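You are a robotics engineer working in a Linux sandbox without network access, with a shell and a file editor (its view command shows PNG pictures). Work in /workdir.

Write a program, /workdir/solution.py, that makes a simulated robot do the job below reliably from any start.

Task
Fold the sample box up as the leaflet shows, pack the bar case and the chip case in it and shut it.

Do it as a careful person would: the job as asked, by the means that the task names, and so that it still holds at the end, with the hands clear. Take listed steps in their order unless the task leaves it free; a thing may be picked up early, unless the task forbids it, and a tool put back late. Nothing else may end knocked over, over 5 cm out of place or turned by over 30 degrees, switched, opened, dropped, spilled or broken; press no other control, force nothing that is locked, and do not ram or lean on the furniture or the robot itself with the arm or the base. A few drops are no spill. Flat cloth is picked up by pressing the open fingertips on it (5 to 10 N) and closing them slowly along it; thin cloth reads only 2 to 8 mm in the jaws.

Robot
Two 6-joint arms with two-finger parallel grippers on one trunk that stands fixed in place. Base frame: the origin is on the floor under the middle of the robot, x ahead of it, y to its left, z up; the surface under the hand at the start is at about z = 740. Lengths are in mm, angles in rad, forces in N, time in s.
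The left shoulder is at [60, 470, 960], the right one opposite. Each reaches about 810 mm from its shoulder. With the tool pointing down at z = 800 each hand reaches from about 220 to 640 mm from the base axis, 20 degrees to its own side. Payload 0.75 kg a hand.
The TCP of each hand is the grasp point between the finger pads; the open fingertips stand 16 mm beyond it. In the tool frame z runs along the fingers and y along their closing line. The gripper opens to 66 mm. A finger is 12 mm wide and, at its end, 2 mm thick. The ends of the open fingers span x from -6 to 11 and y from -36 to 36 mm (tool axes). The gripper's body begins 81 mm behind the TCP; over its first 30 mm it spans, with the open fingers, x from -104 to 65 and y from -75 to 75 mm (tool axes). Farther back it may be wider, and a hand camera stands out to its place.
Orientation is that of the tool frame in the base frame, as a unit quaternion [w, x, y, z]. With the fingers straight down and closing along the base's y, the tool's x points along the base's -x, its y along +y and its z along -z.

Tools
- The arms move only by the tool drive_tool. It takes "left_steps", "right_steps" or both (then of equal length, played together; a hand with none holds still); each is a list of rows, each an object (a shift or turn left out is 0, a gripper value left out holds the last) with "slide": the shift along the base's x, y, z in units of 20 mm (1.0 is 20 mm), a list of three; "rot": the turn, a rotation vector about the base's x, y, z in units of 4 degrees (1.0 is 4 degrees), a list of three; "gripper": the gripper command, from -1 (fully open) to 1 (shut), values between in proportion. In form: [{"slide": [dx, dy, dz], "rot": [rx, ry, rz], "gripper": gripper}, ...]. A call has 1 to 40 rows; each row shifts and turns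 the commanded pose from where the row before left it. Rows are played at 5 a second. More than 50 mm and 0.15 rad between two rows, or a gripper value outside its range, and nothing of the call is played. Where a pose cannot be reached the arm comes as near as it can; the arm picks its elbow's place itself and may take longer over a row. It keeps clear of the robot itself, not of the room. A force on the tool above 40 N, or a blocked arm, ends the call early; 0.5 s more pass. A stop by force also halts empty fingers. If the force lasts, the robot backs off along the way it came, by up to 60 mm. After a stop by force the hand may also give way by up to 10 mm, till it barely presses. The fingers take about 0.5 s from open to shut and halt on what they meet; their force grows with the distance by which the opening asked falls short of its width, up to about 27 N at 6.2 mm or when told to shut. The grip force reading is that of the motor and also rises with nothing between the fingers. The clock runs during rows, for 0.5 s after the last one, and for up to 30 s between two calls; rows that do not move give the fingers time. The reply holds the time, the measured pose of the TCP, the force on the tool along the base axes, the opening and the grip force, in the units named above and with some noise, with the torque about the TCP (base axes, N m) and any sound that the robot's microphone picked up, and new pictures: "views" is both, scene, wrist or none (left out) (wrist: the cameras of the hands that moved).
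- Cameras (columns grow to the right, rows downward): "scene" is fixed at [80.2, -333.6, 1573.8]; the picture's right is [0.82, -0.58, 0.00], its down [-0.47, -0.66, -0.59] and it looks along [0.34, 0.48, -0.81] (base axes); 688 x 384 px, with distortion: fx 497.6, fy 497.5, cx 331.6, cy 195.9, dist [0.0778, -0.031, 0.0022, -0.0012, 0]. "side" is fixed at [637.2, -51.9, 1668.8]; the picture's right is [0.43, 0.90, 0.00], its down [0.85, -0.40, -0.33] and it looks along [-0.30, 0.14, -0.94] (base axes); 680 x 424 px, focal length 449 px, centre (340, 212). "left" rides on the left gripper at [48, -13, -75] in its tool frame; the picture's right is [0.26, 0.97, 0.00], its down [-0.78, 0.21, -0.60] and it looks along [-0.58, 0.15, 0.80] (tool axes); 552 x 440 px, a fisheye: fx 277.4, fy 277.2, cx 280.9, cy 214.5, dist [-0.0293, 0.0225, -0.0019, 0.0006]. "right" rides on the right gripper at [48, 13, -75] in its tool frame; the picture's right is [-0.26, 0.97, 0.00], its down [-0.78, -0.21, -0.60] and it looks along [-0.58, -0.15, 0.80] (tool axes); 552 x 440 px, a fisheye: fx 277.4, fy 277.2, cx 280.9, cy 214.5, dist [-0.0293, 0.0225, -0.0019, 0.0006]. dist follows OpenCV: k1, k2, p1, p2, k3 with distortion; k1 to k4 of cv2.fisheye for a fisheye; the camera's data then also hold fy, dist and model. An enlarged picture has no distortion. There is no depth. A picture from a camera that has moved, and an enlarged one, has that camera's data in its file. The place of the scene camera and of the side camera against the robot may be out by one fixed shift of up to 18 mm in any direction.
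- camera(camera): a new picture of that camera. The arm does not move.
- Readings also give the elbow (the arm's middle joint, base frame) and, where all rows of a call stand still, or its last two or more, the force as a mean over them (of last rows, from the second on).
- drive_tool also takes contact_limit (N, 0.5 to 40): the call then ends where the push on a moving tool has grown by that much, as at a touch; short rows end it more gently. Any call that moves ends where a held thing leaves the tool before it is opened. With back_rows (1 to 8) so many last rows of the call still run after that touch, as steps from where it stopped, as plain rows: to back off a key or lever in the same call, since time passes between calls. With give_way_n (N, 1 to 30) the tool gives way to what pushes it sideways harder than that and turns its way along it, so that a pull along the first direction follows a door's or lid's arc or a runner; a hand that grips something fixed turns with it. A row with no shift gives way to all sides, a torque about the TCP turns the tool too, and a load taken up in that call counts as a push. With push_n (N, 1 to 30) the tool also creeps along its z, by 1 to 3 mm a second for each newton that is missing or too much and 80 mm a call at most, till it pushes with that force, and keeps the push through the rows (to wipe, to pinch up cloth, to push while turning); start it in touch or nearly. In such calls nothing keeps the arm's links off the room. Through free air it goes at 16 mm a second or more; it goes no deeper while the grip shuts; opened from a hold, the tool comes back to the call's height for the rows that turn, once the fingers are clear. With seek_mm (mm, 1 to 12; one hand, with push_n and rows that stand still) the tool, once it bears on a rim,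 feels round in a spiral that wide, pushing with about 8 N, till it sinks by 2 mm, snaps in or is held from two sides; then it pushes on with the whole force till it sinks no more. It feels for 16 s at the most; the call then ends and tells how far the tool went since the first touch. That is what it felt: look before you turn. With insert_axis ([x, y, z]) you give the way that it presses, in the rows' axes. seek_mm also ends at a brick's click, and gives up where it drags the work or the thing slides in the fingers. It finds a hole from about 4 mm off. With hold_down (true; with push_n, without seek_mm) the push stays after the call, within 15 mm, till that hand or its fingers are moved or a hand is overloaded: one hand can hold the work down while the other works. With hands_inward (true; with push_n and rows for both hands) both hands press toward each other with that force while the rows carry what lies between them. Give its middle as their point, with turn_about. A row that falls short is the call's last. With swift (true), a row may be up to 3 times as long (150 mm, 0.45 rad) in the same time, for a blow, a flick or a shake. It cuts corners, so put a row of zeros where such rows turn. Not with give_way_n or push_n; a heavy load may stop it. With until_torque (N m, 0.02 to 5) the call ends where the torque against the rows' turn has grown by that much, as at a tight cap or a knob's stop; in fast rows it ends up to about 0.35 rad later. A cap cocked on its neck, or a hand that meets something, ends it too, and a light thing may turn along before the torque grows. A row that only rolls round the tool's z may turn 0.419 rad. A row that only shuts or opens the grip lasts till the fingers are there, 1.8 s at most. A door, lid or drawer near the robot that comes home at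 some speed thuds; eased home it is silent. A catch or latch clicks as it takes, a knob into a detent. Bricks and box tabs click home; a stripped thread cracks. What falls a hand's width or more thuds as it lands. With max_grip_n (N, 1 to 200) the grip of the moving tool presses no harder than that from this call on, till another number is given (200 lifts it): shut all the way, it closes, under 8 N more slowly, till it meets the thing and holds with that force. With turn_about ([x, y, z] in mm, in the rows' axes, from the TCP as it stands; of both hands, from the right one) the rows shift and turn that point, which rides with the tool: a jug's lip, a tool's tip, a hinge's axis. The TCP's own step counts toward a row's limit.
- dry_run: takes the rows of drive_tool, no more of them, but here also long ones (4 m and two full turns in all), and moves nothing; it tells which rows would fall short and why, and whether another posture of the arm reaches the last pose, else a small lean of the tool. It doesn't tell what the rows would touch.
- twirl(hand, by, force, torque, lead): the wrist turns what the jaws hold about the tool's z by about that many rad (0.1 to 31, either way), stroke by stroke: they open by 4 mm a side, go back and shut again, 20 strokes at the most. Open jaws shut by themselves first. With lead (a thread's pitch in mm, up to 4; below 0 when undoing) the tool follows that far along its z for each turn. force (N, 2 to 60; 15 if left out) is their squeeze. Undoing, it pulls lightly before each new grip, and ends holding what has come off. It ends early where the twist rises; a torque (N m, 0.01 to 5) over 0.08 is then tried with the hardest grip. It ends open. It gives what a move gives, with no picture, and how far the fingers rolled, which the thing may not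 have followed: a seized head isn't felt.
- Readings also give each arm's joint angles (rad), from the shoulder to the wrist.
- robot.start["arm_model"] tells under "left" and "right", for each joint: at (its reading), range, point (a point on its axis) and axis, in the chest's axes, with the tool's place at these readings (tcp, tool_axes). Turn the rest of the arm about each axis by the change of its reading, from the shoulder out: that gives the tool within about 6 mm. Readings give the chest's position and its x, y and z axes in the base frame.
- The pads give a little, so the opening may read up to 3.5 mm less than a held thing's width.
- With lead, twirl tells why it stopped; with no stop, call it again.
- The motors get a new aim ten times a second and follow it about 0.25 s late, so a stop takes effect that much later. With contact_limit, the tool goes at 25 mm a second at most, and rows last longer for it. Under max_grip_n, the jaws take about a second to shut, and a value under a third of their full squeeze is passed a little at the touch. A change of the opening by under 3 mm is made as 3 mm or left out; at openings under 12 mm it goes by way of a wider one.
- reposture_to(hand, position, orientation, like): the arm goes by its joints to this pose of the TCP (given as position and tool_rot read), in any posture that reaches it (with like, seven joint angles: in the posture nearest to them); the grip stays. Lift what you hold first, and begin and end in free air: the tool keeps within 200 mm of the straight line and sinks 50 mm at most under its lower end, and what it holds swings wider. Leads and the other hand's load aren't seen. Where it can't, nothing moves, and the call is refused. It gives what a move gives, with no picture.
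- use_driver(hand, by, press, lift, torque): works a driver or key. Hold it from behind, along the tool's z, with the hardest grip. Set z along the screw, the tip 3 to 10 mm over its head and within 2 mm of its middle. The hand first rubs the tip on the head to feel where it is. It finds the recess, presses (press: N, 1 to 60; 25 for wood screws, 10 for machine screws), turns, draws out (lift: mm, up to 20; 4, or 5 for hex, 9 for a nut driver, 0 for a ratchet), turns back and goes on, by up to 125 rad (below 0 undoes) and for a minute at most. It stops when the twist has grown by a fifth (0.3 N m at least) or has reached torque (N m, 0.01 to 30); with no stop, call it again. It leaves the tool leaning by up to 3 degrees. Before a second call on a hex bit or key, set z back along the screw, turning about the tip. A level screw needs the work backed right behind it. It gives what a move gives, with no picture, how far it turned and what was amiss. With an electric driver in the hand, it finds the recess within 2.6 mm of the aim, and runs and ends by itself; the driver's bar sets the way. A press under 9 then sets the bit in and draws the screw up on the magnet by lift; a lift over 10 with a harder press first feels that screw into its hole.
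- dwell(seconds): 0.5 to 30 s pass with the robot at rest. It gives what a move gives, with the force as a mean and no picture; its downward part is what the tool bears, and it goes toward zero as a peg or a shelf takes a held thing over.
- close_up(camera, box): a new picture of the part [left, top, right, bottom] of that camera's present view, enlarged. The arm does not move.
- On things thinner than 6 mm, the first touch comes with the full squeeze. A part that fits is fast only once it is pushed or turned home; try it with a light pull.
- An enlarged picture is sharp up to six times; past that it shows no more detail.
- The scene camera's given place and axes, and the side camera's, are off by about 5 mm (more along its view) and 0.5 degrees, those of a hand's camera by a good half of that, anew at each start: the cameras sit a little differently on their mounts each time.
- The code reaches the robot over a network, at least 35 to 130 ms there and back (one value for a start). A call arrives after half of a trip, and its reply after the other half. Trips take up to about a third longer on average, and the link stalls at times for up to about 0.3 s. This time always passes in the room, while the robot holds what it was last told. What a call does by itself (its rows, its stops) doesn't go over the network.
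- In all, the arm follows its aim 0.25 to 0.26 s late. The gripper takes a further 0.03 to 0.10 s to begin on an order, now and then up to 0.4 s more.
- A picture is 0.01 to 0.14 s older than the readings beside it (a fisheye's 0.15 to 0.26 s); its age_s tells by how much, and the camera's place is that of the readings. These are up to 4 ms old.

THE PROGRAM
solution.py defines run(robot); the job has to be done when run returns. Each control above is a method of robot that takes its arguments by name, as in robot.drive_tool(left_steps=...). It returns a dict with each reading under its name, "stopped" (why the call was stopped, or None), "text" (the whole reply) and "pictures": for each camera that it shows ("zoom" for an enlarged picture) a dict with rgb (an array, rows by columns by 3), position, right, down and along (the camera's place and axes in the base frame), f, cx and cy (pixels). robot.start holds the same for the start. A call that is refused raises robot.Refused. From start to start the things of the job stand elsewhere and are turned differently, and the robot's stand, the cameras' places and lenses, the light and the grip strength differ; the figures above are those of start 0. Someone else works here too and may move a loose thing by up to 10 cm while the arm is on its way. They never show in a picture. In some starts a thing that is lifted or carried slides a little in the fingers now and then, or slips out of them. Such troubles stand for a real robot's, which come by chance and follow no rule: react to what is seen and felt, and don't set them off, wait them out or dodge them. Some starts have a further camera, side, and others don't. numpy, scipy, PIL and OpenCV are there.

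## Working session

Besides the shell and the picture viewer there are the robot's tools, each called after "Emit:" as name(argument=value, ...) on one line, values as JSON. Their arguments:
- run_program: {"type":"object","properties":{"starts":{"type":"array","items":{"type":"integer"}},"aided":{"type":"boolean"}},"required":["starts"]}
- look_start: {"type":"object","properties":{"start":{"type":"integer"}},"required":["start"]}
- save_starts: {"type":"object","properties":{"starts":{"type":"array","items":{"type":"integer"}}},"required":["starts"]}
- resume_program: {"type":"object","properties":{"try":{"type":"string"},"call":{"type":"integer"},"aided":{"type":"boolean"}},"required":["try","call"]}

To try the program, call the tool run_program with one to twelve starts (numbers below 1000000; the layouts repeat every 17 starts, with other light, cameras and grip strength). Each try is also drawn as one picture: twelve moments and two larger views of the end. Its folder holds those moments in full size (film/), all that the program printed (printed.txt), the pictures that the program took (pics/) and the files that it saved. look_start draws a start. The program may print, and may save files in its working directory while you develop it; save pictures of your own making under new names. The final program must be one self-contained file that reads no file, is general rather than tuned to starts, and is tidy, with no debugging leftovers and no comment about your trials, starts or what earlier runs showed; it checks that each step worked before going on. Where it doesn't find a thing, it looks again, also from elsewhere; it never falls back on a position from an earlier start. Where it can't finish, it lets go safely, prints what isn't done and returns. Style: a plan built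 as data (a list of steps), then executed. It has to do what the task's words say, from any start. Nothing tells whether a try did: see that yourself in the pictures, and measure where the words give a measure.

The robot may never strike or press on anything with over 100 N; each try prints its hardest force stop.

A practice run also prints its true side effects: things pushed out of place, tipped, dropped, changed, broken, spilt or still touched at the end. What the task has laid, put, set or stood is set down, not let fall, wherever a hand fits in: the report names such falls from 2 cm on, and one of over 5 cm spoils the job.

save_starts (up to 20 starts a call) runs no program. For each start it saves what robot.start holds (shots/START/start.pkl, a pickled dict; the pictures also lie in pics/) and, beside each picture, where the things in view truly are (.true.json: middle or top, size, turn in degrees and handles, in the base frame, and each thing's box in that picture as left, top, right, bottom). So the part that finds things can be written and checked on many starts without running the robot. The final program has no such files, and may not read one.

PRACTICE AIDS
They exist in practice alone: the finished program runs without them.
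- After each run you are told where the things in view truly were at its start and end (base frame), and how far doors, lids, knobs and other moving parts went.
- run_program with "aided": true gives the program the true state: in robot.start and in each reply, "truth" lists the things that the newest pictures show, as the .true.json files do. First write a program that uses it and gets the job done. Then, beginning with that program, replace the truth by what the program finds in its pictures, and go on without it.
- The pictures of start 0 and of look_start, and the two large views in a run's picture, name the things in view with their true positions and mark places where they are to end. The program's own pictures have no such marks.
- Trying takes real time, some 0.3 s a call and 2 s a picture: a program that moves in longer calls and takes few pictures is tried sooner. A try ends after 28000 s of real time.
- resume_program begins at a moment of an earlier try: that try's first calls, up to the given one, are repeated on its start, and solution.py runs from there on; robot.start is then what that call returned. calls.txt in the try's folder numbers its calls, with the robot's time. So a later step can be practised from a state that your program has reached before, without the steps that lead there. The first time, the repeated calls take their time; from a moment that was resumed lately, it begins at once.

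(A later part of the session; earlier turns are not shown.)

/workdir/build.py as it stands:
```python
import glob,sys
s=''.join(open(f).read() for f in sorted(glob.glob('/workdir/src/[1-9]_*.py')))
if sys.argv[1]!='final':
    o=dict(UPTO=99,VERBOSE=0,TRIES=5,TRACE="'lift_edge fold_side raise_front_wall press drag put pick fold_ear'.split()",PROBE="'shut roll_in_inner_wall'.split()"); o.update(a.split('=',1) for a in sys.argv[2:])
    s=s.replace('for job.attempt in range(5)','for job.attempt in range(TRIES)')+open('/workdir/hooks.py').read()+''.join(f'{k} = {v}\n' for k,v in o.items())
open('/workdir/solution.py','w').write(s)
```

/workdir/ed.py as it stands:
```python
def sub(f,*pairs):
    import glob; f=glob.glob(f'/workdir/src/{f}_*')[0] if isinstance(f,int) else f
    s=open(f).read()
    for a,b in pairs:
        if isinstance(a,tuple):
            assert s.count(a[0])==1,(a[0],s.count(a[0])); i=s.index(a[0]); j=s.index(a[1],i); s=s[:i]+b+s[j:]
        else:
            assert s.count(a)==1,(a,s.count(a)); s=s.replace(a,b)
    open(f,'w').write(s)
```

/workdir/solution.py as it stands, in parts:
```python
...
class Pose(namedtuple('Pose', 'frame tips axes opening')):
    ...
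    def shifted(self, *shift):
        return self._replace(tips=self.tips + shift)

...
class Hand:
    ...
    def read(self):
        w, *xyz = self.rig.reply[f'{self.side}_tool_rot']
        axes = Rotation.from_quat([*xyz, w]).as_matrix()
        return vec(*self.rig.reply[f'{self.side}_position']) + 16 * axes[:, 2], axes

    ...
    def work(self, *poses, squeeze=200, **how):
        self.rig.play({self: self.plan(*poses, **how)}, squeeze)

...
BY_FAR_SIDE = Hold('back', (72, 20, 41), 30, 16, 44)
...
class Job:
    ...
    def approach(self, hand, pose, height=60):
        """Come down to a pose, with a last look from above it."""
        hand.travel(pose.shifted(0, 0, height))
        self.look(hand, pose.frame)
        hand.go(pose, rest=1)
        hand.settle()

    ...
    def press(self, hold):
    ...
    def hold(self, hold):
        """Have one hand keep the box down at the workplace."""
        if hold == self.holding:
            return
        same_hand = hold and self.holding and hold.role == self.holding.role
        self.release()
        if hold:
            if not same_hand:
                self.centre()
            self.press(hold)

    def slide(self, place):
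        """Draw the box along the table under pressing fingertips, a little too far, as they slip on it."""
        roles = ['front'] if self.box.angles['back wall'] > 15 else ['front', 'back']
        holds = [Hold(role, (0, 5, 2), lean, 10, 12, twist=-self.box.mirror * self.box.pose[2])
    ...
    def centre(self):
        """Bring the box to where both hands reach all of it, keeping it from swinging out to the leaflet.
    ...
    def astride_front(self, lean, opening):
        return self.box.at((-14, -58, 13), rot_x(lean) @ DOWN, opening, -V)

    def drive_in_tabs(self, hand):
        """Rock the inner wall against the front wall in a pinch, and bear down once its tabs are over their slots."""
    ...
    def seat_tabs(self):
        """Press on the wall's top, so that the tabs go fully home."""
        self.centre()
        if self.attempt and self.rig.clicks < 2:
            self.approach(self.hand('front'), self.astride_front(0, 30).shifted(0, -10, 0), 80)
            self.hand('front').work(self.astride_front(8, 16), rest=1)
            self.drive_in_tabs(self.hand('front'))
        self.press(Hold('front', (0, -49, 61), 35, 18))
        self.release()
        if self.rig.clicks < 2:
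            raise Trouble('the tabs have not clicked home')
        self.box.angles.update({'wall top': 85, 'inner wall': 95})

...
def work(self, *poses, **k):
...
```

```bash
cd /workdir && cat > /tmp/e.py <<'EOF'
from ed import sub
sub(6,('''        self.centre()
        if self.attempt and self.rig.clicks < 2:
            self.approach(self.hand('front'), self.astride_front(0, 30).shifted(0, -10, 0), 80)
            self.hand('front').work(self.astride_front(8, 16), rest=1)
            self.drive_in_tabs(self.hand('front'))
        self.press(''','''        if self.attempt and self.rig.clicks < 2:
            hand = self.hand('front')
            self.hold(BY_FAR_SIDE)
            self.approach(hand, self.astride_front(0, 30).shifted(0, -10, 0), 80)
            hand.work(self.astride_front(8, 16), rest=1)
            self.drive_in_tabs(hand)
        self.centre()
        self.press('''))
EOF
PYTHONPATH=. python3 /tmp/e.py && python3 build.py dev "TRACE='lift_edge fold_side raise_front_wall press slide put pick fold_ear drive_in_tabs'.split()" "PROBE=[]" && python3 -m pyflakes solution.py 2>/dev/null | head; python3 -c "import ast;ast.parse(open('solution.py').read())"; cat lifts.py
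```

```text
import glob,re,sys
rows=[]
for f in sorted(glob.glob('runs/%s_start*/dev.txt'%sys.argv[1])):
    L=open(f).read().split('\n')
    for i,l in enumerate(L):
        if 'lift_edge:10' in l:
            g=lambda s:(re.search(r'e\[(.*?)\]',s)[1].split(),re.search(r'w([\d.]+)/([\d.]+)',s).groups())
            blk=[x for x in L[i:i+9] if 'lift_edge' in x]; res=next((x for x in L[i:i+10] if ' sam ' in x),'')
            m=re.search(r' (ns|fs|iw|f)=(\S+)',res.split(']')[-1]); d=re.search(r' d\[(.*?)\]',res)
            if not m or len(blk)<3: continue
            a,b,c=map(g,blk[:3])
            rows.append((m[1],float(m[2].split('/')[-1]),f'{f[5:-8]:12s} {m[1]:2s} {m[2]:6s} e10 {" ".join(a[0]):15s} e11 {" ".join(b[0]):15s} w{b[1][0]}/{b[1][1]:4s} e12 {" ".join(c[0]):15s} w{c[1][0]}/{c[1][1]:4s} d {d and " ".join(d[1].split())}'))
for r in sorted(rows):
    if r[0] in sys.argv[2:]: print(r[2])
```

Emit:
run_program(starts=[83,68,69,70,71,72,74,75,76,77,78,79], aided=true)

```text
start 83: the program ran to its end; ended at 1071 s after 556 calls; force stops 1, the hardest at 40 N; side effects: none; picture: runs/077_start83/film.png
truly, at the start (base frame, mm): sample box middle [482.0, 217.0, 741.0], turned 162.0 degrees; bar case middle [377.0, -119.0, 748.0], turned 175.0 degrees; sample box inside top [482.0, 215.0, 743.0], turned 162.0 degrees; chip case middle [505.0, -125.0, 748.0], turned -88.0 degrees; sample box right back ear middle [361.0, 170.0, 741.0], turned to 0.0 degrees (shut 90.0, open 0.0); sample box right side middle [387.0, 249.0, 741.0], turned to -0.0 degrees (shut 90.0, open 0.0); sample box lid flap middle [406.0, -13.0, 741.0], turned to -0.0 degrees (shut 90.0, open 0.0); sample box back wall middle [455.0, 135.0, 741.0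], turned to -0.0 degrees (shut 90.0, open 0.0); sample box right lid wing middle [346.0, 84.0, 741.0], turned to 0.0 degrees (shut 90.0, open 0.0); sample box right front ear middle [413.0, 327.0, 741.0], turned to -0.0 degrees (shut 90.0, open 0.0); sample box lid middle [430.0, 59.0, 741.0], turned to -0.0 degrees (shut 90.0, open 0.0); sample box front wall middle [509.0, 298.0, 741.0], turned to -0.0 degrees (shut 90.0, open 0.0); sample box wall top middle [520.0, 329.0, 741.0], turned to -0.0 degrees (shut 90.0, open 0.0); sample box left back ear middle [551.0, 107.0, 741.0], turned to 0.0 degrees (shut 90.0, open 0.0); sample box left lid wing middle [511.0, 29.0, 741.0], turned to 0.0 degrees (shut 90.0, open 0.0); sample box left side middle [578.0, 185.0, 741.0], turned to -0.0 degrees (shut 90.0, open 0.0)
truly, at the end (base frame, mm): sample box middle [363.0, 11.0, 741.0], turned 175.0 degrees; bar case middle [358.0, 8.0, 767.0], turned -5.0 degrees; sample box inside top [363.0, 9.0, 743.0], turned 175.0 degrees; chip case middle [360.0, 10.0, 751.0], turned -94.0 degrees; sample box wall top middle [368.0, 64.0, 799.0], turned to 94.4 degrees (shut 90.0, open 0.0); sample box right front ear middle [326.0, 67.0, 771.0], turned to 89.6 degrees (shut 90.0, open 0.0); sample box front wall middle [368.0, 67.0, 771.0], turned to 89.5 degrees (shut 90.0, open 0.0); sample box inner wall middle [367.0, 60.0, 770.0], turned to 84.9 degrees (shut 90.0, open 0.0); sample box lid flap middle [367.0, 56.0, 772.0], turned to 85.9 degrees (shut 90.0, open 0.0); sample box back wall middle [358.0, -47.0, 771.0], turned to 88.0 degrees (shut 90.0, open 0.0); sample box left front ear middle [410.0, 60.0, 771.0], turned to 89.6 degrees (shut 90.0, open 0.0); sample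 box right back ear middle [317.0, -39.0, 771.0], turned to 89.7 degrees (shut 90.0, open 0.0); sample box left back ear middle [401.0, -46.0, 771.0], turned to 89.9 degrees (shut 90.0, open 0.0); sample box lid middle [362.0, 4.0, 798.0], turned to 94.0 degrees (shut 90.0, open 0.0); sample box right side middle [292.0, 17.0, 771.0], turned to 89.8 degrees (shut 90.0, open 0.0); sample box right lid wing middle [298.0, 11.0, 778.0], turned to 94.9 degrees (shut 90.0, open 0.0)
truly, parts that move: sample box right back ear turns from 90 (shut) to 0 (open) degrees: 0 at the start, -27.6 to 153.2 on the way, 89.7 at the end; sample box right side turns from 90 (shut) to 0 (open) degrees: -0 at the start, -0 to 148.1 on the way, 89.8 at the end; sample box lid flap turns from 90 (shut) to 0 (open) degrees: -0 at the start, -1.4 to 141.8 on the way, 85.9 at the end; sample box back wall turns from 90 (shut) to 0 (open) degrees: -0 at the start, -2 to 90.5 on the way, 88 at the end; sample box right lid wing turns from 90 (shut) to 0 (open) degrees: 0 at the start, 0 to 160 on the way, 94.9 at the end; sample box right front ear turns from 90 (shut) to 0 (open) degrees: -0 at the start, -27.4 to 151.8 on the way, 89.6 at the end; sample box lid turns from 90 (shut) to 0 (open) degrees: -0 at the start, -0.1 to 94 on the way, 94 at the end; sample box front wall turns from 90 (shut) to 0 (open) degrees: -0 at the start, -5.3 to 90.5 on the way, 89.5 at the end
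raise the back wall: stopped in row 7 (right hand): the force on the tool passed its limit at 40 N (the readin

start 68: the program ran to its end; ended at 1033 s after 535 calls; force stops 0; side effects: none; picture: runs/077_start68/film.png
truly, at the start (base frame, mm): sample box middle [482.0, 92.0, 741.0], turned -8.0 degrees; bar case middle [266.0, -41.0, 748.0], turned -122.0 degrees; sample box inside top [483.0, 94.0, 743.0], turned -8.0 degrees; chip case middle [425.0, -170.0, 748.0], turned -157.0 degrees; sample box left back ear middle [394.0, 188.0, 741.0], turned to 0.0 degrees (shut 90.0, open 0.0); sample box left side middle [383.0, 106.0, 741.0], turned to -0.0 degrees (shut 90.0, open 0.0); sample box left lid wing middle [420.0, 271.0, 741.0], turned to 0.0 degrees (shut 90.0, open 0.0); sample box back wall middle [494.0, 177.0, 741.0], turned to -0.0 degrees (shut 90.0, open 0.0); sample box inner wall middle [462.0, -57.0, 741.0], turned to -0.0 degrees (shut 90.0, open 0.0); sample box lid middle [505.0, 257.0, 741.0], turned to -0.0 degrees (shut 90.0, open 0.0); sample box left front ear middle [371.0, 24.0, 741.0], turned to -0.0 degrees (shut 90.0, open 0.0); sample box wall top middle [466.0, -25.0, 741.0], turned to -0.0 degrees (shut 90.0, open 0.0); sample box front wall middle [471.0, 7.0, 741.0], turned to -0.0 degrees (shut 90.0, open 0.0); sample box lid flap middle [516.0, 332.0, 741.0], turned to -0.0 degrees (shut 90.0, open 0.0); sample box right back ear middle [593.0, 160.0, 741.0], turned to 0.0 degrees (shut 90.0, open 0.0); sample box right lid wing middle [592.0, 247.0, 741.0], turned to 0.0 degrees (shut 90.0, open 0.0)
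truly, at the end (base frame, mm): sample box middle [365.0, -5.0, 741.0], turned -1.0 degrees; bar case middle [364.0, -4.0, 767.0], turned -1.0 degrees; sample box inside top [365.0, -3.0, 743.0], turned -1.0 degrees; chip case middle [365.0, -2.0, 751.0], turned 89.0 degrees; sample box wall top middle [364.0, -58.0, 799.0], turned to 94.5 degrees (shut 90.0, open 0.0); sample box front wall middle [364.0, -62.0, 771.0], turned to 89.6 degrees (shut 90.0, open 0.0); sample box left front ear middle [322.0, -57.0, 771.0], turned to 89.6 degrees (shut 90.0, open 0.0); sample box back wall middle [366.0, 53.0, 771.0], turned to 88.0 degrees (shut 90.0, open 0.0); sample box left back ear middle [324.0, 50.0, 771.0], turned to 89.6 degrees (shut 90.0, open 0.0); sample box inner wall middle [364.0, -54.0, 770.0], turned to 84.7 degrees (shut 90.0, open 0.0); sample box lid flap middle [364.0, -50.0, 771.0], turned to 85.2 degrees (shut 90.0, open 0.0); sample box right front ear middle [406.0, -59.0, 771.0], turned to 89.6 degrees (shut 90.0, open 0.0); sample box right back ear middle [408.0, 48.0, 771.0], turned to 89.8 degrees (shut 90.0, open 0.0); sample box lid middle [365.0, 2.0, 797.0], turned to 94.6 degrees (shut 90.0, open 0.0); sample box left lid wing middle [299.0, 2.0, 777.0], turned to 93.3 degrees (shut 90.0, open 0.0); sample box left side middle [294.0, -3.0, 771.0], turned to 89.8 degrees (shut 90.0, open 0.0)
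truly, parts that move: sample box left back ear turns from 90 (shut) to 0 (open) degrees: 0 at the start, -29.7 to 153.8 on the way, 89.6 at the end; sample box left side turns from 90 (shut) to 0 (open) degrees: -0 at the start, -0 to 149.1 on the way, 89.8 at the end; sample box left lid wing turns from 90 (shut) to 0 (open) degrees: 0 at the start, 0 to 157.7 on the way, 93.3 at the end; sample box back wall turns from 90 (shut) to 0 (open) degrees: -0 at the start, -1.1 to 90.5 on the way, 88 at the end; sample box inner wall turns from 90 (shut) to 0 (open) degrees: -0 at the start, -0 to 104 on the way, 84.7 at the end; sample box lid turns from 90 (shut) to 0 (open) degrees: -0 at the start, -1.5 to 94.6 on the way, 94.6 at the end; sample box left front ear turns from 90 (shut) to 0 (open) degrees: -0 at the start, -29.3 to 152.8 on the way, 89.6 at the end; sample box wall top turns from 90 (shut) to 0 (open) degrees: -0 at the start, -0.8 to 96.4 on the way, 94.5 at the end

start 69: the program ran to its end; ended at 943 s after 503 calls; force stops 0; side effects: none; picture: runs/077_start69/film.png
truly, at the start (base frame, mm): sample box middle [285.0, 24.0, 741.0], turned 10.0 degrees; bar case middle [325.0, -248.0, 748.0], turned -12.0 degrees; sample box inside top [285.0, 26.0, 743.0], turned 10.0 degrees; chip case middle [439.0, -207.0, 748.0], turned -74.0 degrees; sample box back wall middle [271.0, 109.0, 741.0], turned to -0.0 degrees (shut 90.0, open 0.0); sample box right side middle [384.0, 41.0, 741.0], turned to -0.0 degrees (shut 90.0, open 0.0); sample box front wall middle [299.0, -60.0, 741.0], turned to -0.0 degrees (shut 90.0, open 0.0); sample box left side middle [186.0, 8.0, 741.0], turned to -0.0 degrees (shut 90.0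, open 0.0); sample box right back ear middle [371.0, 122.0, 741.0], turned to 0.0 degrees (shut 90.0, open 0.0); sample box left back ear middle [172.0, 89.0, 741.0], turned to 0.0 degrees (shut 90.0, open 0.0); sample box wall top middle [305.0, -92.0, 741.0], turned to -0.0 degrees (shut 90.0, open 0.0); sample box right front ear middle [398.0, -40.0, 741.0], turned to -0.0 degrees (shut 90.0, open 0.0); sample box left front ear middle [200.0, -74.0, 741.0], turned to -0.0 degrees (shut 90.0, open 0.0); sample box lid middle [258.0, 188.0, 741.0], turned to -0.0 degrees (shut 90.0, open 0.0); sample box inner wall middle [310.0, -124.0, 741.0], turned to -0.0 degrees (shut 90.0, open 0.0); sample box right lid wing middle [343.0, 205.0, 741.0], turned to 0.0 degrees (shut 90.0, open 0.0)
truly, at the end (base frame, mm): sample box middle [365.0, -11.0, 742.0], turned 6.0 degrees; bar case middle [362.0, -14.0, 767.0], turned 6.0 degrees; sample box inside top [364.0, -9.0, 743.0], turned 6.0 degrees; chip case middle [362.0, -10.0, 751.0], turned 96.0 degrees; sample box wall top middle [371.0, -64.0, 799.0], turned to 94.9 degrees (shut 90.0, open 0.0); sample box left front ear middle [329.0, -69.0, 771.0], turned to 89.6 degrees (shut 90.0, open 0.0); sample box front wall middle [371.0, -67.0, 771.0], turned to 89.5 degrees (shut 90.0, open 0.0); sample box inner wall middle [370.0, -60.0, 770.0], turned to 84.3 degrees (shut 90.0, open 0.0); sample box lid flap middle [370.0, -56.0, 772.0], turned to 86.0 degrees (shut 90.0, open 0.0); sample box right front ear middle [412.0, -59.0, 771.0], turned to 89.6 degrees (shut 90.0, open 0.0); sample box back wall middle [358.0, 46.0, 771.0], turned to 87.9 degrees (shut 90.0, open 0.0); sample box right back ear middle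 [400.0, 47.0, 771.0], turned to 89.9 degrees (shut 90.0, open 0.0); sample box left back ear middle [317.0, 38.0, 771.0], turned to 89.5 degrees (shut 90.0, open 0.0); sample box lid middle [364.0, -4.0, 798.0], turned to 93.9 degrees (shut 90.0, open 0.0); sample box left lid wing middle [299.0, -13.0, 778.0], turned to 95.2 degrees (shut 90.0, open 0.0); sample box left side middle [293.0, -19.0, 771.0], turned to 89.9 degrees (shut 90.0, open 0.0)
truly, parts that move: sample box back wall turns from 90 (shut) to 0 (open) degrees: -0 at the start, -0.5 to 90.5 on the way, 87.9 at the end; sample box right side turns from 90 (shut) to 0 (open) degrees: -0 at the start, -0 to 145.6 on the way, 89.9 at the end; sample box front wall turns from 90 (shut) to 0 (open) degrees: -0 at the start, -4.7 to 90.5 on the way, 89.5 at the end; sample box left side turns from 90 (shut) to 0 (open) degrees: -0 at the start, -0 to 148.5 on the way, 89.9 at the end; sample box right back ear turns from 90 (shut) to 0 (open) degrees: 0 at the start, -20.1 to 153.5 on the way, 89.9 at the end; sample box left back ear turns from 90 (shut) to 0 (open) degrees: 0 at the start, -27.8 to 153.2 on the way, 89.5 at the end; sample box wall top turns from 90 (shut) to 0 (open) degrees: -0 at the start, -0.8 to 96.6 on the way, 94.9 at the end; sample box right front ear turns from 90 (shut) to 0 (open) degrees: -0 at the start, -19.9 to 154.2 on the way, 89.6 at the end

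start 70: the program ran to its end; ended at 945 s after 495 calls; force stops 0; side effects: none; picture: runs/077_start70/film.png
truly, at the start (base frame, mm): sample box middle [371.0, 103.0, 741.0], turned -3.0 degrees; bar case middle [460.0, -229.0, 748.0], turned 35.0 degrees; sample box inside top [371.0, 105.0, 743.0], turned -3.0 degrees; chip case middle [613.0, -116.0, 748.0], turned 148.0 degrees; sample box left side middle [271.0, 108.0, 741.0], turned to -0.0 degrees (shut 90.0, open 0.0); sample box back wall middle [376.0, 189.0, 741.0], turned to -0.0 degrees (shut 90.0, open 0.0); sample box left back ear middle [275.0, 191.0, 741.0], turned to 0.0 degrees (shut 90.0, open 0.0); sample box left front ear middle [266.0, 26.0, 741.0], turned to -0.0 degrees (shut 90.0, open 0.0); sample box front wall middle [367.0, 17.0, 741.0], turned to -0.0 degrees (shut 90.0, open 0.0); sample box left lid wing middle [293.0, 276.0, 741.0], turned to 0.0 degrees (shut 90.0, open 0.0); sample box lid middle [380.0, 269.0, 741.0], turned to -0.0 degrees (shut 90.0, open 0.0); sample box right side middle [472.0, 98.0, 741.0], turned to -0.0 degrees (shut 90.0, open 0.0); sample box right back ear middle [476.0, 180.0, 741.0], turned to 0.0 degrees (shut 90.0, open 0.0); sample box wall top middle [365.0, -15.0, 741.0], turned to -0.0 degrees (shut 90.0, open 0.0); sample box right front ear middle [467.0, 15.0, 741.0], turned to -0.0 degrees (shut 90.0, open 0.0); sample box right lid wing middle [467.0, 267.0, 741.0], turned to 0.0 degrees (shut 90.0, open 0.0)
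truly, at the end (base frame, mm): sample box middle [358.0, -21.0, 742.0], turned -1.0 degrees; bar case middle [358.0, -27.0, 767.0], turned 179.0 degrees; sample box inside top [358.0, -19.0, 743.0], turned -1.0 degrees; chip case middle [358.0, -21.0, 751.0], turned 90.0 degrees; sample box wall top middle [357.0, -75.0, 799.0], turned to 94.9 degrees (shut 90.0, open 0.0); sample box front wall middle [357.0, -78.0, 771.0], turned to 89.5 degrees (shut 90.0, open 0.0); sample box left front ear middle [315.0, -74.0, 771.0], turned to 89.6 degrees (shut 90.0, open 0.0); sample box inner wall middle [357.0, -71.0, 770.0], turned to 84.4 degrees (shut 90.0, open 0.0); sample box lid flap middle [357.0, -66.0, 773.0], turned to 86.6 degrees (shut 90.0, open 0.0); sample box right front ear middle [399.0, -75.0, 771.0], turned to 89.6 degrees (shut 90.0, open 0.0); sample box back wall middle [359.0, 37.0, 771.0], turned to 87.9 degrees (shut 90.0, open 0.0); sample box left back ear middle [316.0, 33.0, 771.0], turned to 89.5 degrees (shut 90.0, open 0.0); sample box lid middle [358.0, -14.0, 798.0], turned to 93.3 degrees (shut 90.0, open 0.0); sample box right back ear middle [401.0, 32.0, 771.0], turned to 89.5 degrees (shut 90.0, open 0.0); sample box left lid wing middle [292.0, -15.0, 778.0], turned to 94.3 degrees (shut 90.0, open 0.0); sample box left side middle [286.0, -20.0, 771.0], turned to 89.8 degrees (shut 90.0, open 0.0)
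truly, parts that move: sample box left side turns from 90 (shut) to 0 (open) degrees: -0 at the start, -0 to 148.1 on the way, 89.8 at the end; sample box back wall turns from 90 (shut) to 0 (open) degrees: -0 at the start, -0.9 to 90.5 on the way, 87.9 at the end; sample box left back ear turns from 90 (shut) to 0 (open) degrees: 0 at the start, -27.7 to 153.1 on the way, 89.5 at the end; sample box left front ear turns from 90 (shut) to 0 (open) degrees: -0 at the start, -27.4 to 152.6 on the way, 89.6 at the end; sample box front wall turns from 90 (shut) to 0 (open) degrees: -0 at the start, -8 to 90.5 on the way, 89.5 at the end; sample box left lid wing turns from 90 (shut) to 0 (open) degrees: 0 at the start, 0 to 159 on the way, 94.3 at the end; sample box lid turns from 90 (shut) to 0 (open) degrees: -0 at the start, -0.1 to 93.3 on the way, 93.3 at the end; sample box right side turns from 90 (shut) to 0 (open) degrees: -0 at the start, -0 to 145.2 on the way, 89.8 at the end

start 71: the program ran to its end; ended at 1081 s after 589 calls; force stops 1, the hardest at 45 N; side effects: none; picture: runs/077_start71/film.png
truly, at the start (base frame, mm): sample box middle [309.0, 235.0, 741.0], turned 37.0 degrees; bar case middle [381.0, -103.0, 748.0], turned -110.0 degrees; sample box inside top [308.0, 237.0, 743.0], turned 37.0 degrees; chip case middle [494.0, 5.0, 748.0], turned 81.0 degrees; sample box right back ear middle [339.0, 362.0, 741.0], turned to 0.0 degrees (shut 90.0, open 0.0); sample box right side middle [389.0, 296.0, 741.0], turned to -0.0 degrees (shut 90.0, open 0.0); sample box right lid wing middle [277.0, 423.0, 741.0], turned to 0.0 degrees (shut 90.0, open 0.0); sample box inner wall middle [399.0, 115.0, 741.0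], turned to -0.0 degrees (shut 90.0, open 0.0); sample box left front ear middle [278.0, 109.0, 741.0], turned to -0.0 degrees (shut 90.0, open 0.0); sample box back wall middle [257.0, 304.0, 741.0], turned to -0.0 degrees (shut 90.0, open 0.0); sample box wall top middle [380.0, 141.0, 741.0], turned to -0.0 degrees (shut 90.0, open 0.0); sample box right front ear middle [439.0, 230.0, 741.0], turned to -0.0 degrees (shut 90.0, open 0.0); sample box lid middle [209.0, 368.0, 741.0], turned to -0.0 degrees (shut 90.0, open 0.0); sample box front wall middle [360.0, 167.0, 741.0], turned to -0.0 degrees (shut 90.0, open 0.0); sample box lid flap middle [163.0, 429.0, 741.0], turned to -0.0 degrees (shut 90.0, open 0.0); sample box left side middle [228.0, 175.0, 741.0], turned to -0.0 degrees (shut 90.0, open 0.0)
truly, at the end (base frame, mm): sample box middle [359.0, 1.0, 741.0], turned 4.0 degrees; bar case middle [358.0, 1.0, 767.0], turned 5.0 degrees; sample box inside top [359.0, 2.0, 743.0], turned 4.0 degrees; chip case middle [359.0, 2.0, 751.0], turned -85.0 degrees; sample box wall top middle [363.0, -53.0, 799.0], turned to 94.8 degrees (shut 90.0, open 0.0); sample box back wall middle [354.0, 58.0, 771.0], turned to 88.0 degrees (shut 90.0, open 0.0); sample box left front ear middle [321.0, -56.0, 771.0], turned to 89.6 degrees (shut 90.0, open 0.0); sample box front wall middle [363.0, -56.0, 771.0], turned to 89.5 degrees (shut 90.0, open 0.0); sample box left back ear middle [313.0, 51.0, 771.0], turned to 89.6 degrees (shut 90.0, open 0.0); sample box right back ear middle [397.0, 57.0, 770.0], turned to 89.8 degrees (shut 90.0, open 0.0); sample box inner wall middle [363.0, -49.0, 770.0], turned to 84.5 degrees (shut 90.0, open 0.0); sample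 box lid flap middle [362.0, -44.0, 770.0], turned to 85.1 degrees (shut 90.0, open 0.0); sample box lid middle [358.0, 8.0, 797.0], turned to 94.7 degrees (shut 90.0, open 0.0); sample box left lid wing middle [293.0, 1.0, 777.0], turned to 95.1 degrees (shut 90.0, open 0.0); sample box left side middle [287.0, -5.0, 771.0], turned to 89.8 degrees (shut 90.0, open 0.0); sample box right lid wing middle [424.0, 11.0, 777.0], turned to 93.0 degrees (shut 90.0, open 0.0)
truly, parts that move: sample box right back ear turns from 90 (shut) to 0 (open) degrees: 0 at the start, -15.6 to 154.3 on the way, 89.8 at the end; sample box right side turns from 90 (shut) to 0 (open) degrees: -0 at the start, -0 to 143.8 on the way, 90.1 at the end; sample box right lid wing turns from 90 (shut) to 0 (open) degrees: 0 at the start, -0.2 to 157.2 on the way, 93 at the end; sample box inner wall turns from 90 (shut) to 0 (open) degrees: -0 at the start, -0 to 108 on the way, 84.5 at the end; sample box left front ear turns from 90 (shut) to 0 (open) degrees: -0 at the start, -24.5 to 153.1 on the way, 89.6 at the end; sample box back wall turns from 90 (shut) to 0 (open) degrees: -0 at the start, -0.6 to 90.5 on the way, 88 at the end; sample box wall top turns from 90 (shut) to 0 (open) degrees: -0 at the start, -0.8 to 97.5 on the way, 94.8 at the end; sample box right front ear turns from 90 (shut) to 0 (open) degrees: -0 at the start, -15.2 to 154 on the way, 89.6 at the end
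bring the blank between the hands: stopped in row 3 (left hand): the force on the tool passed its limit at 45

start 72: the program ran to its end; ended at 1084 s after 593 calls; force stops 0; side effects: none; picture: runs/077_start72/film.png
truly, at the start (base frame, mm): sample box middle [351.0, 203.0, 741.0], turned 45.0 degrees; bar case middle [333.0, -92.0, 748.0], turned 66.0 degrees; sample box inside top [350.0, 204.0, 743.0], turned 45.0 degrees; chip case middle [450.0, -86.0, 748.0], turned 143.0 degrees; sample box front wall middle [412.0, 142.0, 741.0], turned to -0.0 degrees (shut 90.0, open 0.0); sample box wall top middle [435.0, 119.0, 741.0], turned to -0.0 degrees (shut 90.0, open 0.0); sample box right side middle [423.0, 274.0, 741.0], turned to -0.0 degrees (shut 90.0, open 0.0); sample box back wall middle [291.0, 263.0, 741.0], turned to -0.0 degrees (shut 90.0, open 0.0); sample box left side middle [280.0, 132.0, 741.0], turned to -0.0 degrees (shut 90.0, open 0.0); sample box right front ear middle [481.0, 215.0, 741.0], turned to -0.0 degrees (shut 90.0, open 0.0); sample box left front ear middle [338.0, 73.0, 741.0], turned to -0.0 degrees (shut 90.0, open 0.0); sample box inner wall middle [457.0, 96.0, 741.0], turned to -0.0 degrees (shut 90.0, open 0.0); sample box right back ear middle [364.0, 332.0, 741.0], turned to 0.0 degrees (shut 90.0, open 0.0); sample box left back ear middle [222.0, 190.0, 741.0], turned to 0.0 degrees (shut 90.0, open 0.0); sample box lid middle [234.0, 320.0, 741.0], turned to -0.0 degrees (shut 90.0, open 0.0); sample box right lid wing middle [294.0, 384.0, 741.0], turned to 0.0 degrees (shut 90.0, open 0.0)
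truly, at the end (base frame, mm): sample box middle [358.0, -17.0, 742.0], turned 3.0 degrees; bar case middle [357.0, -27.0, 767.0], turned -177.0 degrees; sample box inside top [358.0, -16.0, 743.0], turned 3.0 degrees; chip case middle [359.0, -19.0, 751.0], turned -87.0 degrees; sample box wall top middle [361.0, -71.0, 799.0], turned to 94.9 degrees (shut 90.0, open 0.0); sample box front wall middle [361.0, -74.0, 771.0], turned to 89.5 degrees (shut 90.0, open 0.0); sample box inner wall middle [361.0, -67.0, 770.0], turned to 84.4 degrees (shut 90.0, open 0.0); sample box lid flap middle [361.0, -63.0, 774.0], turned to 87.1 degrees (shut 90.0, open 0.0); sample box back wall middle [355.0, 40.0, 771.0], turned to 87.9 degrees (shut 90.0, open 0.0); sample box left back ear middle [313.0, 34.0, 771.0], turned to 89.5 degrees (shut 90.0, open 0.0); sample box lid middle [358.0, -10.0, 799.0], turned to 92.7 degrees (shut 90.0, open 0.0); sample box right back ear middle [398.0, 38.0, 771.0], turned to 89.6 degrees (shut 90.0, open 0.0); sample box left lid wing middle [293.0, -16.0, 779.0], turned to 95.3 degrees (shut 90.0, open 0.0); sample box left side middle [287.0, -21.0, 771.0], turned to 89.8 degrees (shut 90.0, open 0.0); sample box right lid wing middle [424.0, -9.0, 779.0], turned to 93.5 degrees (shut 90.0, open 0.0); sample box right side middle [430.0, -14.0, 771.0], turned to 89.8 degrees (shut 90.0, open 0.0)
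truly, parts that move: sample box front wall turns from 90 (shut) to 0 (open) degrees: -0 at the start, -3 to 90.5 on the way, 89.5 at the end; sample box wall top turns from 90 (shut) to 0 (open) degrees: -0 at the start, -0.9 to 97.2 on the way, 94.9 at the end; sample box right side turns from 90 (shut) to 0 (open) degrees: -0 at the start, -0 to 144.9 on the way, 89.8 at the end; sample box back wall turns from 90 (shut) to 0 (open) degrees: -0 at the start, -1.1 to 90.5 on the way, 87.9 at the end; sample box left side turns from 90 (shut) to 0 (open) degrees: -0 at the start, -0 to 148.6 on the way, 89.8 at the end; sample box right front ear turns from 90 (shut) to 0 (open) degrees: -0 at the start, -18.3 to 154.5 on the way, 89.6 at the end; sample box left front ear turns from 90 (shut) to 0 (open) degrees: -0 at the start, -27.8 to 153.4 on the way, 89.6 at the end; sample box inner wall turns from 90 (shut) to 0 (open) degrees: -0 at the start, -0 to 110.5 on the way, 84.4 at the end
set the bar case aside: the bar case is not as it was
pack the chip case: stopped in row 6 (right hand): the held thing left the tool

start 74: the program ran to its end; ended at 926 s after 500 calls; force stops 0; side effects: none; picture: runs/077_start74/film.png
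truly, at the start (base frame, mm): sample box middle [306.0, 84.0, 741.0], turned 30.0 degrees; bar case middle [277.0, -234.0, 748.0], turned 40.0 degrees; sample box inside top [305.0, 85.0, 743.0], turned 30.0 degrees; chip case middle [403.0, -196.0, 748.0], turned 48.0 degrees; sample box front wall middle [348.0, 9.0, 741.0], turned to -0.0 degrees (shut 90.0, open 0.0); sample box right side middle [394.0, 133.0, 741.0], turned to -0.0 degrees (shut 90.0, open 0.0); sample box wall top middle [364.0, -19.0, 741.0], turned to -0.0 degrees (shut 90.0, open 0.0); sample box right front ear middle [434.0, 61.0, 741.0], turned to -0.0 degrees (shut 90.0, open 0.0); sample box inner wall middle [380.0, -47.0, 741.0], turned to -0.0 degrees (shut 90.0, open 0.0); sample box back wall middle [264.0, 158.0, 741.0], turned to -0.0 degrees (shut 90.0, open 0.0); sample box left side middle [219.0, 34.0, 741.0], turned to -0.0 degrees (shut 90.0, open 0.0); sample box left front ear middle [259.0, -38.0, 741.0], turned to -0.0 degrees (shut 90.0, open 0.0); sample box right back ear middle [353.0, 205.0, 741.0], turned to 0.0 degrees (shut 90.0, open 0.0); sample box left back ear middle [178.0, 106.0, 741.0], turned to 0.0 degrees (shut 90.0, open 0.0); sample box lid middle [224.0, 228.0, 741.0], turned to -0.0 degrees (shut 90.0, open 0.0); sample box right lid wing middle [299.0, 273.0, 741.0], turned to 0.0 degrees (shut 90.0, open 0.0)
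truly, at the end (base frame, mm): sample box middle [356.0, -3.0, 741.0], turned 4.0 degrees; bar case middle [355.0, -8.0, 767.0], turned -176.0 degrees; sample box inside top [356.0, -1.0, 743.0], turned 4.0 degrees; chip case middle [355.0, -1.0, 751.0], turned -87.0 degrees; sample box wall top middle [359.0, -56.0, 799.0], turned to 94.8 degrees (shut 90.0, open 0.0); sample box left front ear middle [317.0, -59.0, 771.0], turned to 89.6 degrees (shut 90.0, open 0.0); sample box front wall middle [360.0, -59.0, 771.0], turned to 89.5 degrees (shut 90.0, open 0.0); sample box back wall middle [352.0, 55.0, 771.0], turned to 88.0 degrees (shut 90.0, open 0.0); sample box inner wall middle [359.0, -52.0, 770.0], turned to 84.4 degrees (shut 90.0, open 0.0); sample box left back ear middle [310.0, 48.0, 771.0], turned to 89.5 degrees (shut 90.0, open 0.0); sample box lid flap middle [359.0, -48.0, 769.0], turned to 84.2 degrees (shut 90.0, open 0.0); sample box right front ear middle [401.0, -53.0, 770.0], turned to 89.6 degrees (shut 90.0, open 0.0); sample box right back ear middle [394.0, 53.0, 770.0], turned to 89.5 degrees (shut 90.0, open 0.0); sample box lid middle [356.0, 4.0, 796.0], turned to 95.5 degrees (shut 90.0, open 0.0); sample box left side middle [285.0, -7.0, 771.0], turned to 89.9 degrees (shut 90.0, open 0.0); sample box left lid wing middle [288.0, -1.0, 776.0], turned to 88.9 degrees (shut 90.0, open 0.0)
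truly, parts that move: sample box front wall turns from 90 (shut) to 0 (open) degrees: -0 at the start, -0.4 to 90.5 on the way, 89.5 at the end; sample box right side turns from 90 (shut) to 0 (open) degrees: -0 at the start, -0 to 143.6 on the way, 90.1 at the end; sample box wall top turns from 90 (shut) to 0 (open) degrees: -0 at the start, -0.8 to 97 on the way, 94.8 at the end; sample box right front ear turns from 90 (shut) to 0 (open) degrees: -0 at the start, -14.8 to 153.8 on the way, 89.6 at the end; sample box inner wall turns from 90 (shut) to 0 (open) degrees: -0 at the start, -0 to 109.9 on the way, 84.4 at the end; sample box back wall turns from 90 (shut) to 0 (open) degrees: -0 at the start, -0.6 to 90.5 on the way, 88 at the end; sample box left side turns from 90 (shut) to 0 (open) degrees: -0 at the start, -0 to 148.6 on the way, 89.9 at the end; sample box left front ear turns from 90 (shut) to 0 (open) degrees: -0 at the start, -27.8 to 152.9 on the way, 89.6 at the end

start 75: the program ran to its end; ended at 969 s after 539 calls; force stops 0; side effects: none; picture: runs/077_start75/film.png
truly, at the start (base frame, mm): sample box middle [364.0, 42.0, 741.0], turned 19.0 degrees; bar case middle [386.0, -187.0, 748.0], turned -135.0 degrees; sample box inside top [363.0, 43.0, 743.0], turned 19.0 degrees; chip case middle [572.0, -190.0, 748.0], turned -52.0 degrees; sample box back wall middle [336.0, 123.0, 741.0], turned to -0.0 degrees (shut 90.0, open 0.0); sample box lid middle [310.0, 199.0, 741.0], turned to -0.0 degrees (shut 90.0, open 0.0); sample box left back ear middle [242.0, 87.0, 741.0], turned to 0.0 degrees (shut 90.0, open 0.0); sample box right back ear middle [432.0, 152.0, 741.0], turned to 0.0 degrees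 (shut 90.0, open 0.0); sample box left lid wing middle [227.0, 173.0, 741.0], turned to 0.0 degrees (shut 90.0, open 0.0); sample box right lid wing middle [392.0, 230.0, 741.0], turned to 0.0 degrees (shut 90.0, open 0.0); sample box left side middle [269.0, 9.0, 741.0], turned to -0.0 degrees (shut 90.0, open 0.0); sample box right side middle [459.0, 74.0, 741.0], turned to -0.0 degrees (shut 90.0, open 0.0); sample box lid flap middle [285.0, 270.0, 741.0], turned to -0.0 degrees (shut 90.0, open 0.0); sample box front wall middle [392.0, -39.0, 741.0], turned to -0.0 degrees (shut 90.0, open 0.0); sample box left front ear middle [296.0, -69.0, 741.0], turned to -0.0 degrees (shut 90.0, open 0.0); sample box right front ear middle [486.0, -4.0, 741.0], turned to -0.0 degrees (shut 90.0, open 0.0)
truly, at the end (base frame, mm): sample box middle [355.0, -13.0, 741.0], turned 4.0 degrees; bar case middle [352.0, -14.0, 767.0], turned 4.0 degrees; sample box inside top [355.0, -11.0, 743.0], turned 4.0 degrees; chip case middle [352.0, -11.0, 751.0], turned 94.0 degrees; sample box wall top middle [359.0, -66.0, 799.0], turned to 94.8 degrees (shut 90.0, open 0.0); sample box left front ear middle [317.0, -69.0, 771.0], turned to 89.6 degrees (shut 90.0, open 0.0); sample box front wall middle [359.0, -70.0, 771.0], turned to 89.5 degrees (shut 90.0, open 0.0); sample box inner wall middle [359.0, -63.0, 770.0], turned to 84.5 degrees (shut 90.0, open 0.0); sample box back wall middle [352.0, 44.0, 771.0], turned to 88.0 degrees (shut 90.0, open 0.0); sample box lid flap middle [358.0, -58.0, 769.0], turned to 84.6 degrees (shut 90.0, open 0.0); sample box right front ear middle [401.0, -64.0, 771.0], turned to 89.6 degrees (shut 90.0, open 0.0); sample box left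 back ear middle [310.0, 37.0, 771.0], turned to 89.5 degrees (shut 90.0, open 0.0); sample box right back ear middle [394.0, 43.0, 771.0], turned to 89.5 degrees (shut 90.0, open 0.0); sample box lid middle [355.0, -6.0, 797.0], turned to 95.2 degrees (shut 90.0, open 0.0); sample box left side middle [284.0, -18.0, 771.0], turned to 89.9 degrees (shut 90.0, open 0.0); sample box left lid wing middle [290.0, -12.0, 776.0], turned to 94.1 degrees (shut 90.0, open 0.0)
truly, parts that move: sample box back wall turns from 90 (shut) to 0 (open) degrees: -0 at the start, -0.5 to 90.5 on the way, 88 at the end; sample box lid turns from 90 (shut) to 0 (open) degrees: -0 at the start, -4.5 to 95.2 on the way, 95.2 at the end; sample box left back ear turns from 90 (shut) to 0 (open) degrees: 0 at the start, -30 to 153.7 on the way, 89.5 at the end; sample box right back ear turns from 90 (shut) to 0 (open) degrees: 0 at the start, -16 to 153.3 on the way, 89.5 at the end; sample box left lid wing turns from 90 (shut) to 0 (open) degrees: 0 at the start, 0 to 159.7 on the way, 94.1 at the end; sample box right lid wing turns from 90 (shut) to 0 (open) degrees: 0 at the start, 0 to 158.9 on the way, 93.7 at the end; sample box left side turns from 90 (shut) to 0 (open) degrees: -0 at the start, -0 to 149.2 on the way, 89.9 at the end; sample box right side turns from 90 (shut) to 0 (open) degrees: -0 at the start, -0 to 143.9 on the way, 89.9 at the end
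set the chip case aside: the chip case is not as it was

start 76: the program ran to its end; ended at 1064 s after 560 calls; force stops 1, the hardest at 40 N; side effects: none; picture: runs/077_start76/film.png
truly, at the start (base frame, mm): sample box middle [306.0, 80.0, 741.0], turned -22.0 degrees; bar case middle [371.0, -176.0, 748.0], turned 140.0 degrees; sample box inside top [307.0, 81.0, 743.0], turned -22.0 degrees; chip case middle [514.0, -49.0, 748.0], turned -119.0 degrees; sample box right front ear middle [368.0, -34.0, 741.0], turned to -0.0 degrees (shut 90.0, open 0.0); sample box back wall middle [338.0, 159.0, 741.0], turned to -0.0 degrees (shut 90.0, open 0.0); sample box inner wall middle [250.0, -60.0, 741.0], turned to -0.0 degrees (shut 90.0, open 0.0); sample box wall top middle [262.0, -30.0, 741.0], turned to -0.0 degrees (shut 90.0, open 0.0); sample box front wall middle [274.0, 0.0, 741.0], turned to -0.0 degrees (shut 90.0, open 0.0); sample box right back ear middle [430.0, 119.0, 741.0], turned to 0.0 degrees (shut 90.0, open 0.0); sample box left back ear middle [244.0, 194.0, 741.0], turned to 0.0 degrees (shut 90.0, open 0.0); sample box right side middle [399.0, 42.0, 741.0], turned to -0.0 degrees (shut 90.0, open 0.0); sample box lid middle [368.0, 234.0, 741.0], turned to -0.0 degrees (shut 90.0, open 0.0); sample box left side middle [213.0, 117.0, 741.0], turned to -0.0 degrees (shut 90.0, open 0.0); sample box right lid wing middle [450.0, 204.0, 741.0], turned to 0.0 degrees (shut 90.0, open 0.0); sample box left lid wing middle [288.0, 269.0, 741.0], turned to 0.0 degrees (shut 90.0, open 0.0)
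truly, at the end (base frame, mm): sample box middle [357.0, -16.0, 741.0], turned 2.0 degrees; bar case middle [353.0, -20.0, 767.0], turned -178.0 degrees; sample box inside top [357.0, -14.0, 743.0], turned 2.0 degrees; chip case middle [355.0, -15.0, 751.0], turned 92.0 degrees; sample box wall top middle [359.0, -69.0, 799.0], turned to 94.9 degrees (shut 90.0, open 0.0); sample box front wall middle [359.0, -73.0, 771.0], turned to 89.5 degrees (shut 90.0, open 0.0); sample box left front ear middle [316.0, -71.0, 771.0], turned to 89.6 degrees (shut 90.0, open 0.0); sample box lid flap middle [358.0, -61.0, 780.0], turned to 89.9 degrees (shut 90.0, open 0.0); sample box inner wall middle [358.0, -66.0, 770.0], turned to 84.4 degrees (shut 90.0, open 0.0); sample box right front ear middle [401.0, -68.0, 771.0], turned to 89.6 degrees (shut 90.0, open 0.0); sample box back wall middle [355.0, 42.0, 771.0], turned to 87.6 degrees (shut 90.0, open 0.0); sample box left back ear middle [313.0, 36.0, 771.0], turned to 89.5 degrees (shut 90.0, open 0.0); sample box right back ear middle [397.0, 39.0, 771.0], turned to 89.5 degrees (shut 90.0, open 0.0); sample box lid middle [357.0, -9.0, 802.0], turned to 89.6 degrees (shut 90.0, open 0.0); leaflet middle [634.0, 246.0, 873.0], turned -77.0 degrees; sample box left lid wing middle [291.0, -14.0, 782.0], turned to 94.3 degrees (shut 90.0, open 0.0)
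truly, parts that move: sample box right front ear turns from 90 (shut) to 0 (open) degrees: -0 at the start, -16.7 to 153.6 on the way, 89.6 at the end; sample box back wall turns from 90 (shut) to 0 (open) degrees: -0 at the start, -0.5 to 90.5 on the way, 87.6 at the end; sample box inner wall turns from 90 (shut) to 0 (open) degrees: -0 at the start, -0 to 105.1 on the way, 84.4 at the end; sample box wall top turns from 90 (shut) to 0 (open) degrees: -0 at the start, -0.8 to 97.4 on the way, 94.9 at the end; sample box front wall turns from 90 (shut) to 0 (open) degrees: -0 at the start, -2.6 to 90.5 on the way, 89.5 at the end; sample box right back ear turns from 90 (shut) to 0 (open) degrees: 0 at the start, -16.9 to 153.6 on the way, 89.5 at the end; sample box left back ear turns from 90 (shut) to 0 (open) degrees: 0 at the start, -27.5 to 153.8 on the way, 89.5 at the end; sample box right side turns from 90 (shut) to 0 (open) degrees: -0 at the start, -0 to 144.2 on the way, 89.8 at the end
raise the back wall: stopped in row 9 (left hand): the force on the tool passed its limit at 40 N (the reading

start 77: the program ran to its end; ended at 1028 s after 542 calls; force stops 0; side effects: none; picture: runs/077_start77/film.png
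truly, at the start (base frame, mm): sample box middle [267.0, 46.0, 741.0], turned 36.0 degrees; bar case middle [317.0, -196.0, 748.0], turned -127.0 degrees; sample box inside top [266.0, 47.0, 743.0], turned 36.0 degrees; chip case middle [479.0, -71.0, 748.0], turned -40.0 degrees; sample box inner wall middle [355.0, -76.0, 741.0], turned to -0.0 degrees (shut 90.0, open 0.0); sample box right side middle [349.0, 104.0, 741.0], turned to -0.0 degrees (shut 90.0, open 0.0); sample box wall top middle [336.0, -50.0, 741.0], turned to -0.0 degrees (shut 90.0, open 0.0); sample box right front ear middle [397.0, 37.0, 741.0], turned to -0.0 degrees (shut 90.0, open 0.0); sample box right back ear middle [301.0, 171.0, 741.0], turned to 0.0 degrees (shut 90.0, open 0.0); sample box front wall middle [318.0, -24.0, 741.0], turned to -0.0 degrees (shut 90.0, open 0.0); sample box back wall middle [217.0, 115.0, 741.0], turned to -0.0 degrees (shut 90.0, open 0.0); sample box left front ear middle [234.0, -80.0, 741.0], turned to -0.0 degrees (shut 90.0, open 0.0); sample box right lid wing middle [240.0, 234.0, 741.0], turned to 0.0 degrees (shut 90.0, open 0.0); sample box left side middle [186.0, -13.0, 741.0], turned to -0.0 degrees (shut 90.0, open 0.0); sample box lid middle [171.0, 181.0, 741.0], turned to -0.0 degrees (shut 90.0, open 0.0); sample box left back ear middle [138.0, 54.0, 741.0], turned to 0.0 degrees (shut 90.0, open 0.0)
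truly, at the end (base frame, mm): sample box middle [360.0, -13.0, 741.0], turned 1.0 degrees; bar case middle [362.0, -15.0, 767.0], turned 1.0 degrees; sample box inside top [360.0, -11.0, 743.0], turned 1.0 degrees; chip case middle [360.0, -14.0, 751.0], turned -89.0 degrees; sample box wall top middle [361.0, -66.0, 799.0], turned to 94.3 degrees (shut 90.0, open 0.0); leaflet middle [597.0, 258.0, 873.0], turned -78.0 degrees; sample box front wall middle [361.0, -69.0, 771.0], turned to 89.5 degrees (shut 90.0, open 0.0); sample box left front ear middle [319.0, -67.0, 771.0], turned to 89.6 degrees (shut 90.0, open 0.0); sample box inner wall middle [361.0, -62.0, 770.0], turned to 84.9 degrees (shut 90.0, open 0.0); sample box right front ear middle [403.0, -65.0, 771.0], turned to 89.6 degrees (shut 90.0, open 0.0); sample box back wall middle [359.0, 45.0, 771.0], turned to 88.0 degrees (shut 90.0, open 0.0); sample box left back ear middle [317.0, 40.0, 771.0], turned to 89.5 degrees (shut 90.0, open 0.0); sample box right back ear middle [401.0, 42.0, 771.0], turned to 89.5 degrees (shut 90.0, open 0.0); sample box lid middle [360.0, -6.0, 797.0], turned to 95.2 degrees (shut 90.0, open 0.0); sample box left side middle [288.0, -14.0, 771.0], turned to 89.8 degrees (shut 90.0, open 0.0); sample box left lid wing middle [295.0, -8.0, 776.0], turned to 95.4 degrees (shut 90.0, open 0.0)
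truly, parts that move: sample box inner wall turns from 90 (shut) to 0 (open) degrees: -0 at the start, -0 to 112.9 on the way, 84.9 at the end; sample box right side turns from 90 (shut) to 0 (open) degrees: -0 at the start, -0 to 144.4 on the way, 89.9 at the end; sample box wall top turns from 90 (shut) to 0 (open) degrees: -0 at the start, -0.8 to 96.2 on the way, 94.3 at the end; sample box right front ear turns from 90 (shut) to 0 (open) degrees: -0 at the start, -17.3 to 154 on the way, 89.6 at the end; sample box right back ear turns from 90 (shut) to 0 (open) degrees: 0 at the start, -17.5 to 152.9 on the way, 89.5 at the end; sample box front wall turns from 90 (shut) to 0 (open) degrees: -0 at the start, -7.8 to 90.5 on the way, 89.5 at the end; sample box back wall turns from 90 (shut) to 0 (open) degrees: -0 at the start, -0.5 to 90.5 on the way, 88 at the end; sample box left front ear turns from 90 (shut) to 0 (open) degrees: -0 at the start, -23 to 153.3 on the way, 89.6 at the end

start 78: the program ran to its end; ended at 1036 s after 570 calls; force stops 0; side effects: none; picture: runs/077_start78/film.png
truly, at the start (base frame, mm): sample box middle [464.0, 90.0, 741.0], turned -26.0 degrees; bar case middle [354.0, -173.0, 748.0], turned -145.0 degrees; sample box inside top [465.0, 92.0, 743.0], turned -26.0 degrees; chip case middle [600.0, -103.0, 748.0], turned -177.0 degrees; sample box left side middle [374.0, 134.0, 741.0], turned to -0.0 degrees (shut 90.0, open 0.0); sample box left front ear middle [338.0, 60.0, 741.0], turned to -0.0 degrees (shut 90.0, open 0.0); sample box left back ear middle [410.0, 209.0, 741.0], turned to 0.0 degrees (shut 90.0, open 0.0); sample box front wall middle [427.0, 13.0, 741.0], turned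 to -0.0 degrees (shut 90.0, open 0.0); sample box inner wall middle [399.0, -45.0, 741.0], turned to -0.0 degrees (shut 90.0, open 0.0); sample box wall top middle [413.0, -16.0, 741.0], turned to -0.0 degrees (shut 90.0, open 0.0); sample box back wall middle [502.0, 168.0, 741.0], turned to -0.0 degrees (shut 90.0, open 0.0); sample box left lid wing middle [460.0, 280.0, 741.0], turned to 0.0 degrees (shut 90.0, open 0.0); sample box lid middle [537.0, 240.0, 741.0], turned to -0.0 degrees (shut 90.0, open 0.0); sample box right side middle [555.0, 46.0, 741.0], turned to -0.0 degrees (shut 90.0, open 0.0); sample box right front ear middle [519.0, -28.0, 741.0], turned to -0.0 degrees (shut 90.0, open 0.0); sample box right back ear middle [591.0, 121.0, 741.0], turned to 0.0 degrees (shut 90.0, open 0.0)
truly, at the end (base frame, mm): sample box middle [371.0, -7.0, 741.0], turned 1.0 degrees; bar case middle [367.0, -9.0, 767.0], turned 1.0 degrees; sample box inside top [371.0, -5.0, 743.0], turned 1.0 degrees; chip case middle [369.0, -5.0, 751.0], turned 90.0 degrees; sample box wall top middle [372.0, -60.0, 799.0], turned to 94.3 degrees (shut 90.0, open 0.0); sample box front wall middle [372.0, -64.0, 771.0], turned to 89.5 degrees (shut 90.0, open 0.0); sample box left front ear middle [330.0, -61.0, 771.0], turned to 89.6 degrees (shut 90.0, open 0.0); sample box back wall middle [371.0, 51.0, 771.0], turned to 88.0 degrees (shut 90.0, open 0.0); sample box left back ear middle [329.0, 46.0, 771.0], turned to 89.9 degrees (shut 90.0, open 0.0); sample box inner wall middle [372.0, -57.0, 770.0], turned to 85.0 degrees (shut 90.0, open 0.0); sample box lid flap middle [372.0, -52.0, 770.0], turned to 85.1 degrees (shut 90.0, open 0.0); sample box right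 back ear middle [413.0, 47.0, 771.0], turned to 90.0 degrees (shut 90.0, open 0.0); sample box right front ear middle [414.0, -60.0, 771.0], turned to 89.6 degrees (shut 90.0, open 0.0); sample box lid middle [371.0, 0.0, 797.0], turned to 94.7 degrees (shut 90.0, open 0.0); sample box left lid wing middle [306.0, -2.0, 777.0], turned to 95.0 degrees (shut 90.0, open 0.0); sample box left side middle [300.0, -8.0, 771.0], turned to 89.8 degrees (shut 90.0, open 0.0)
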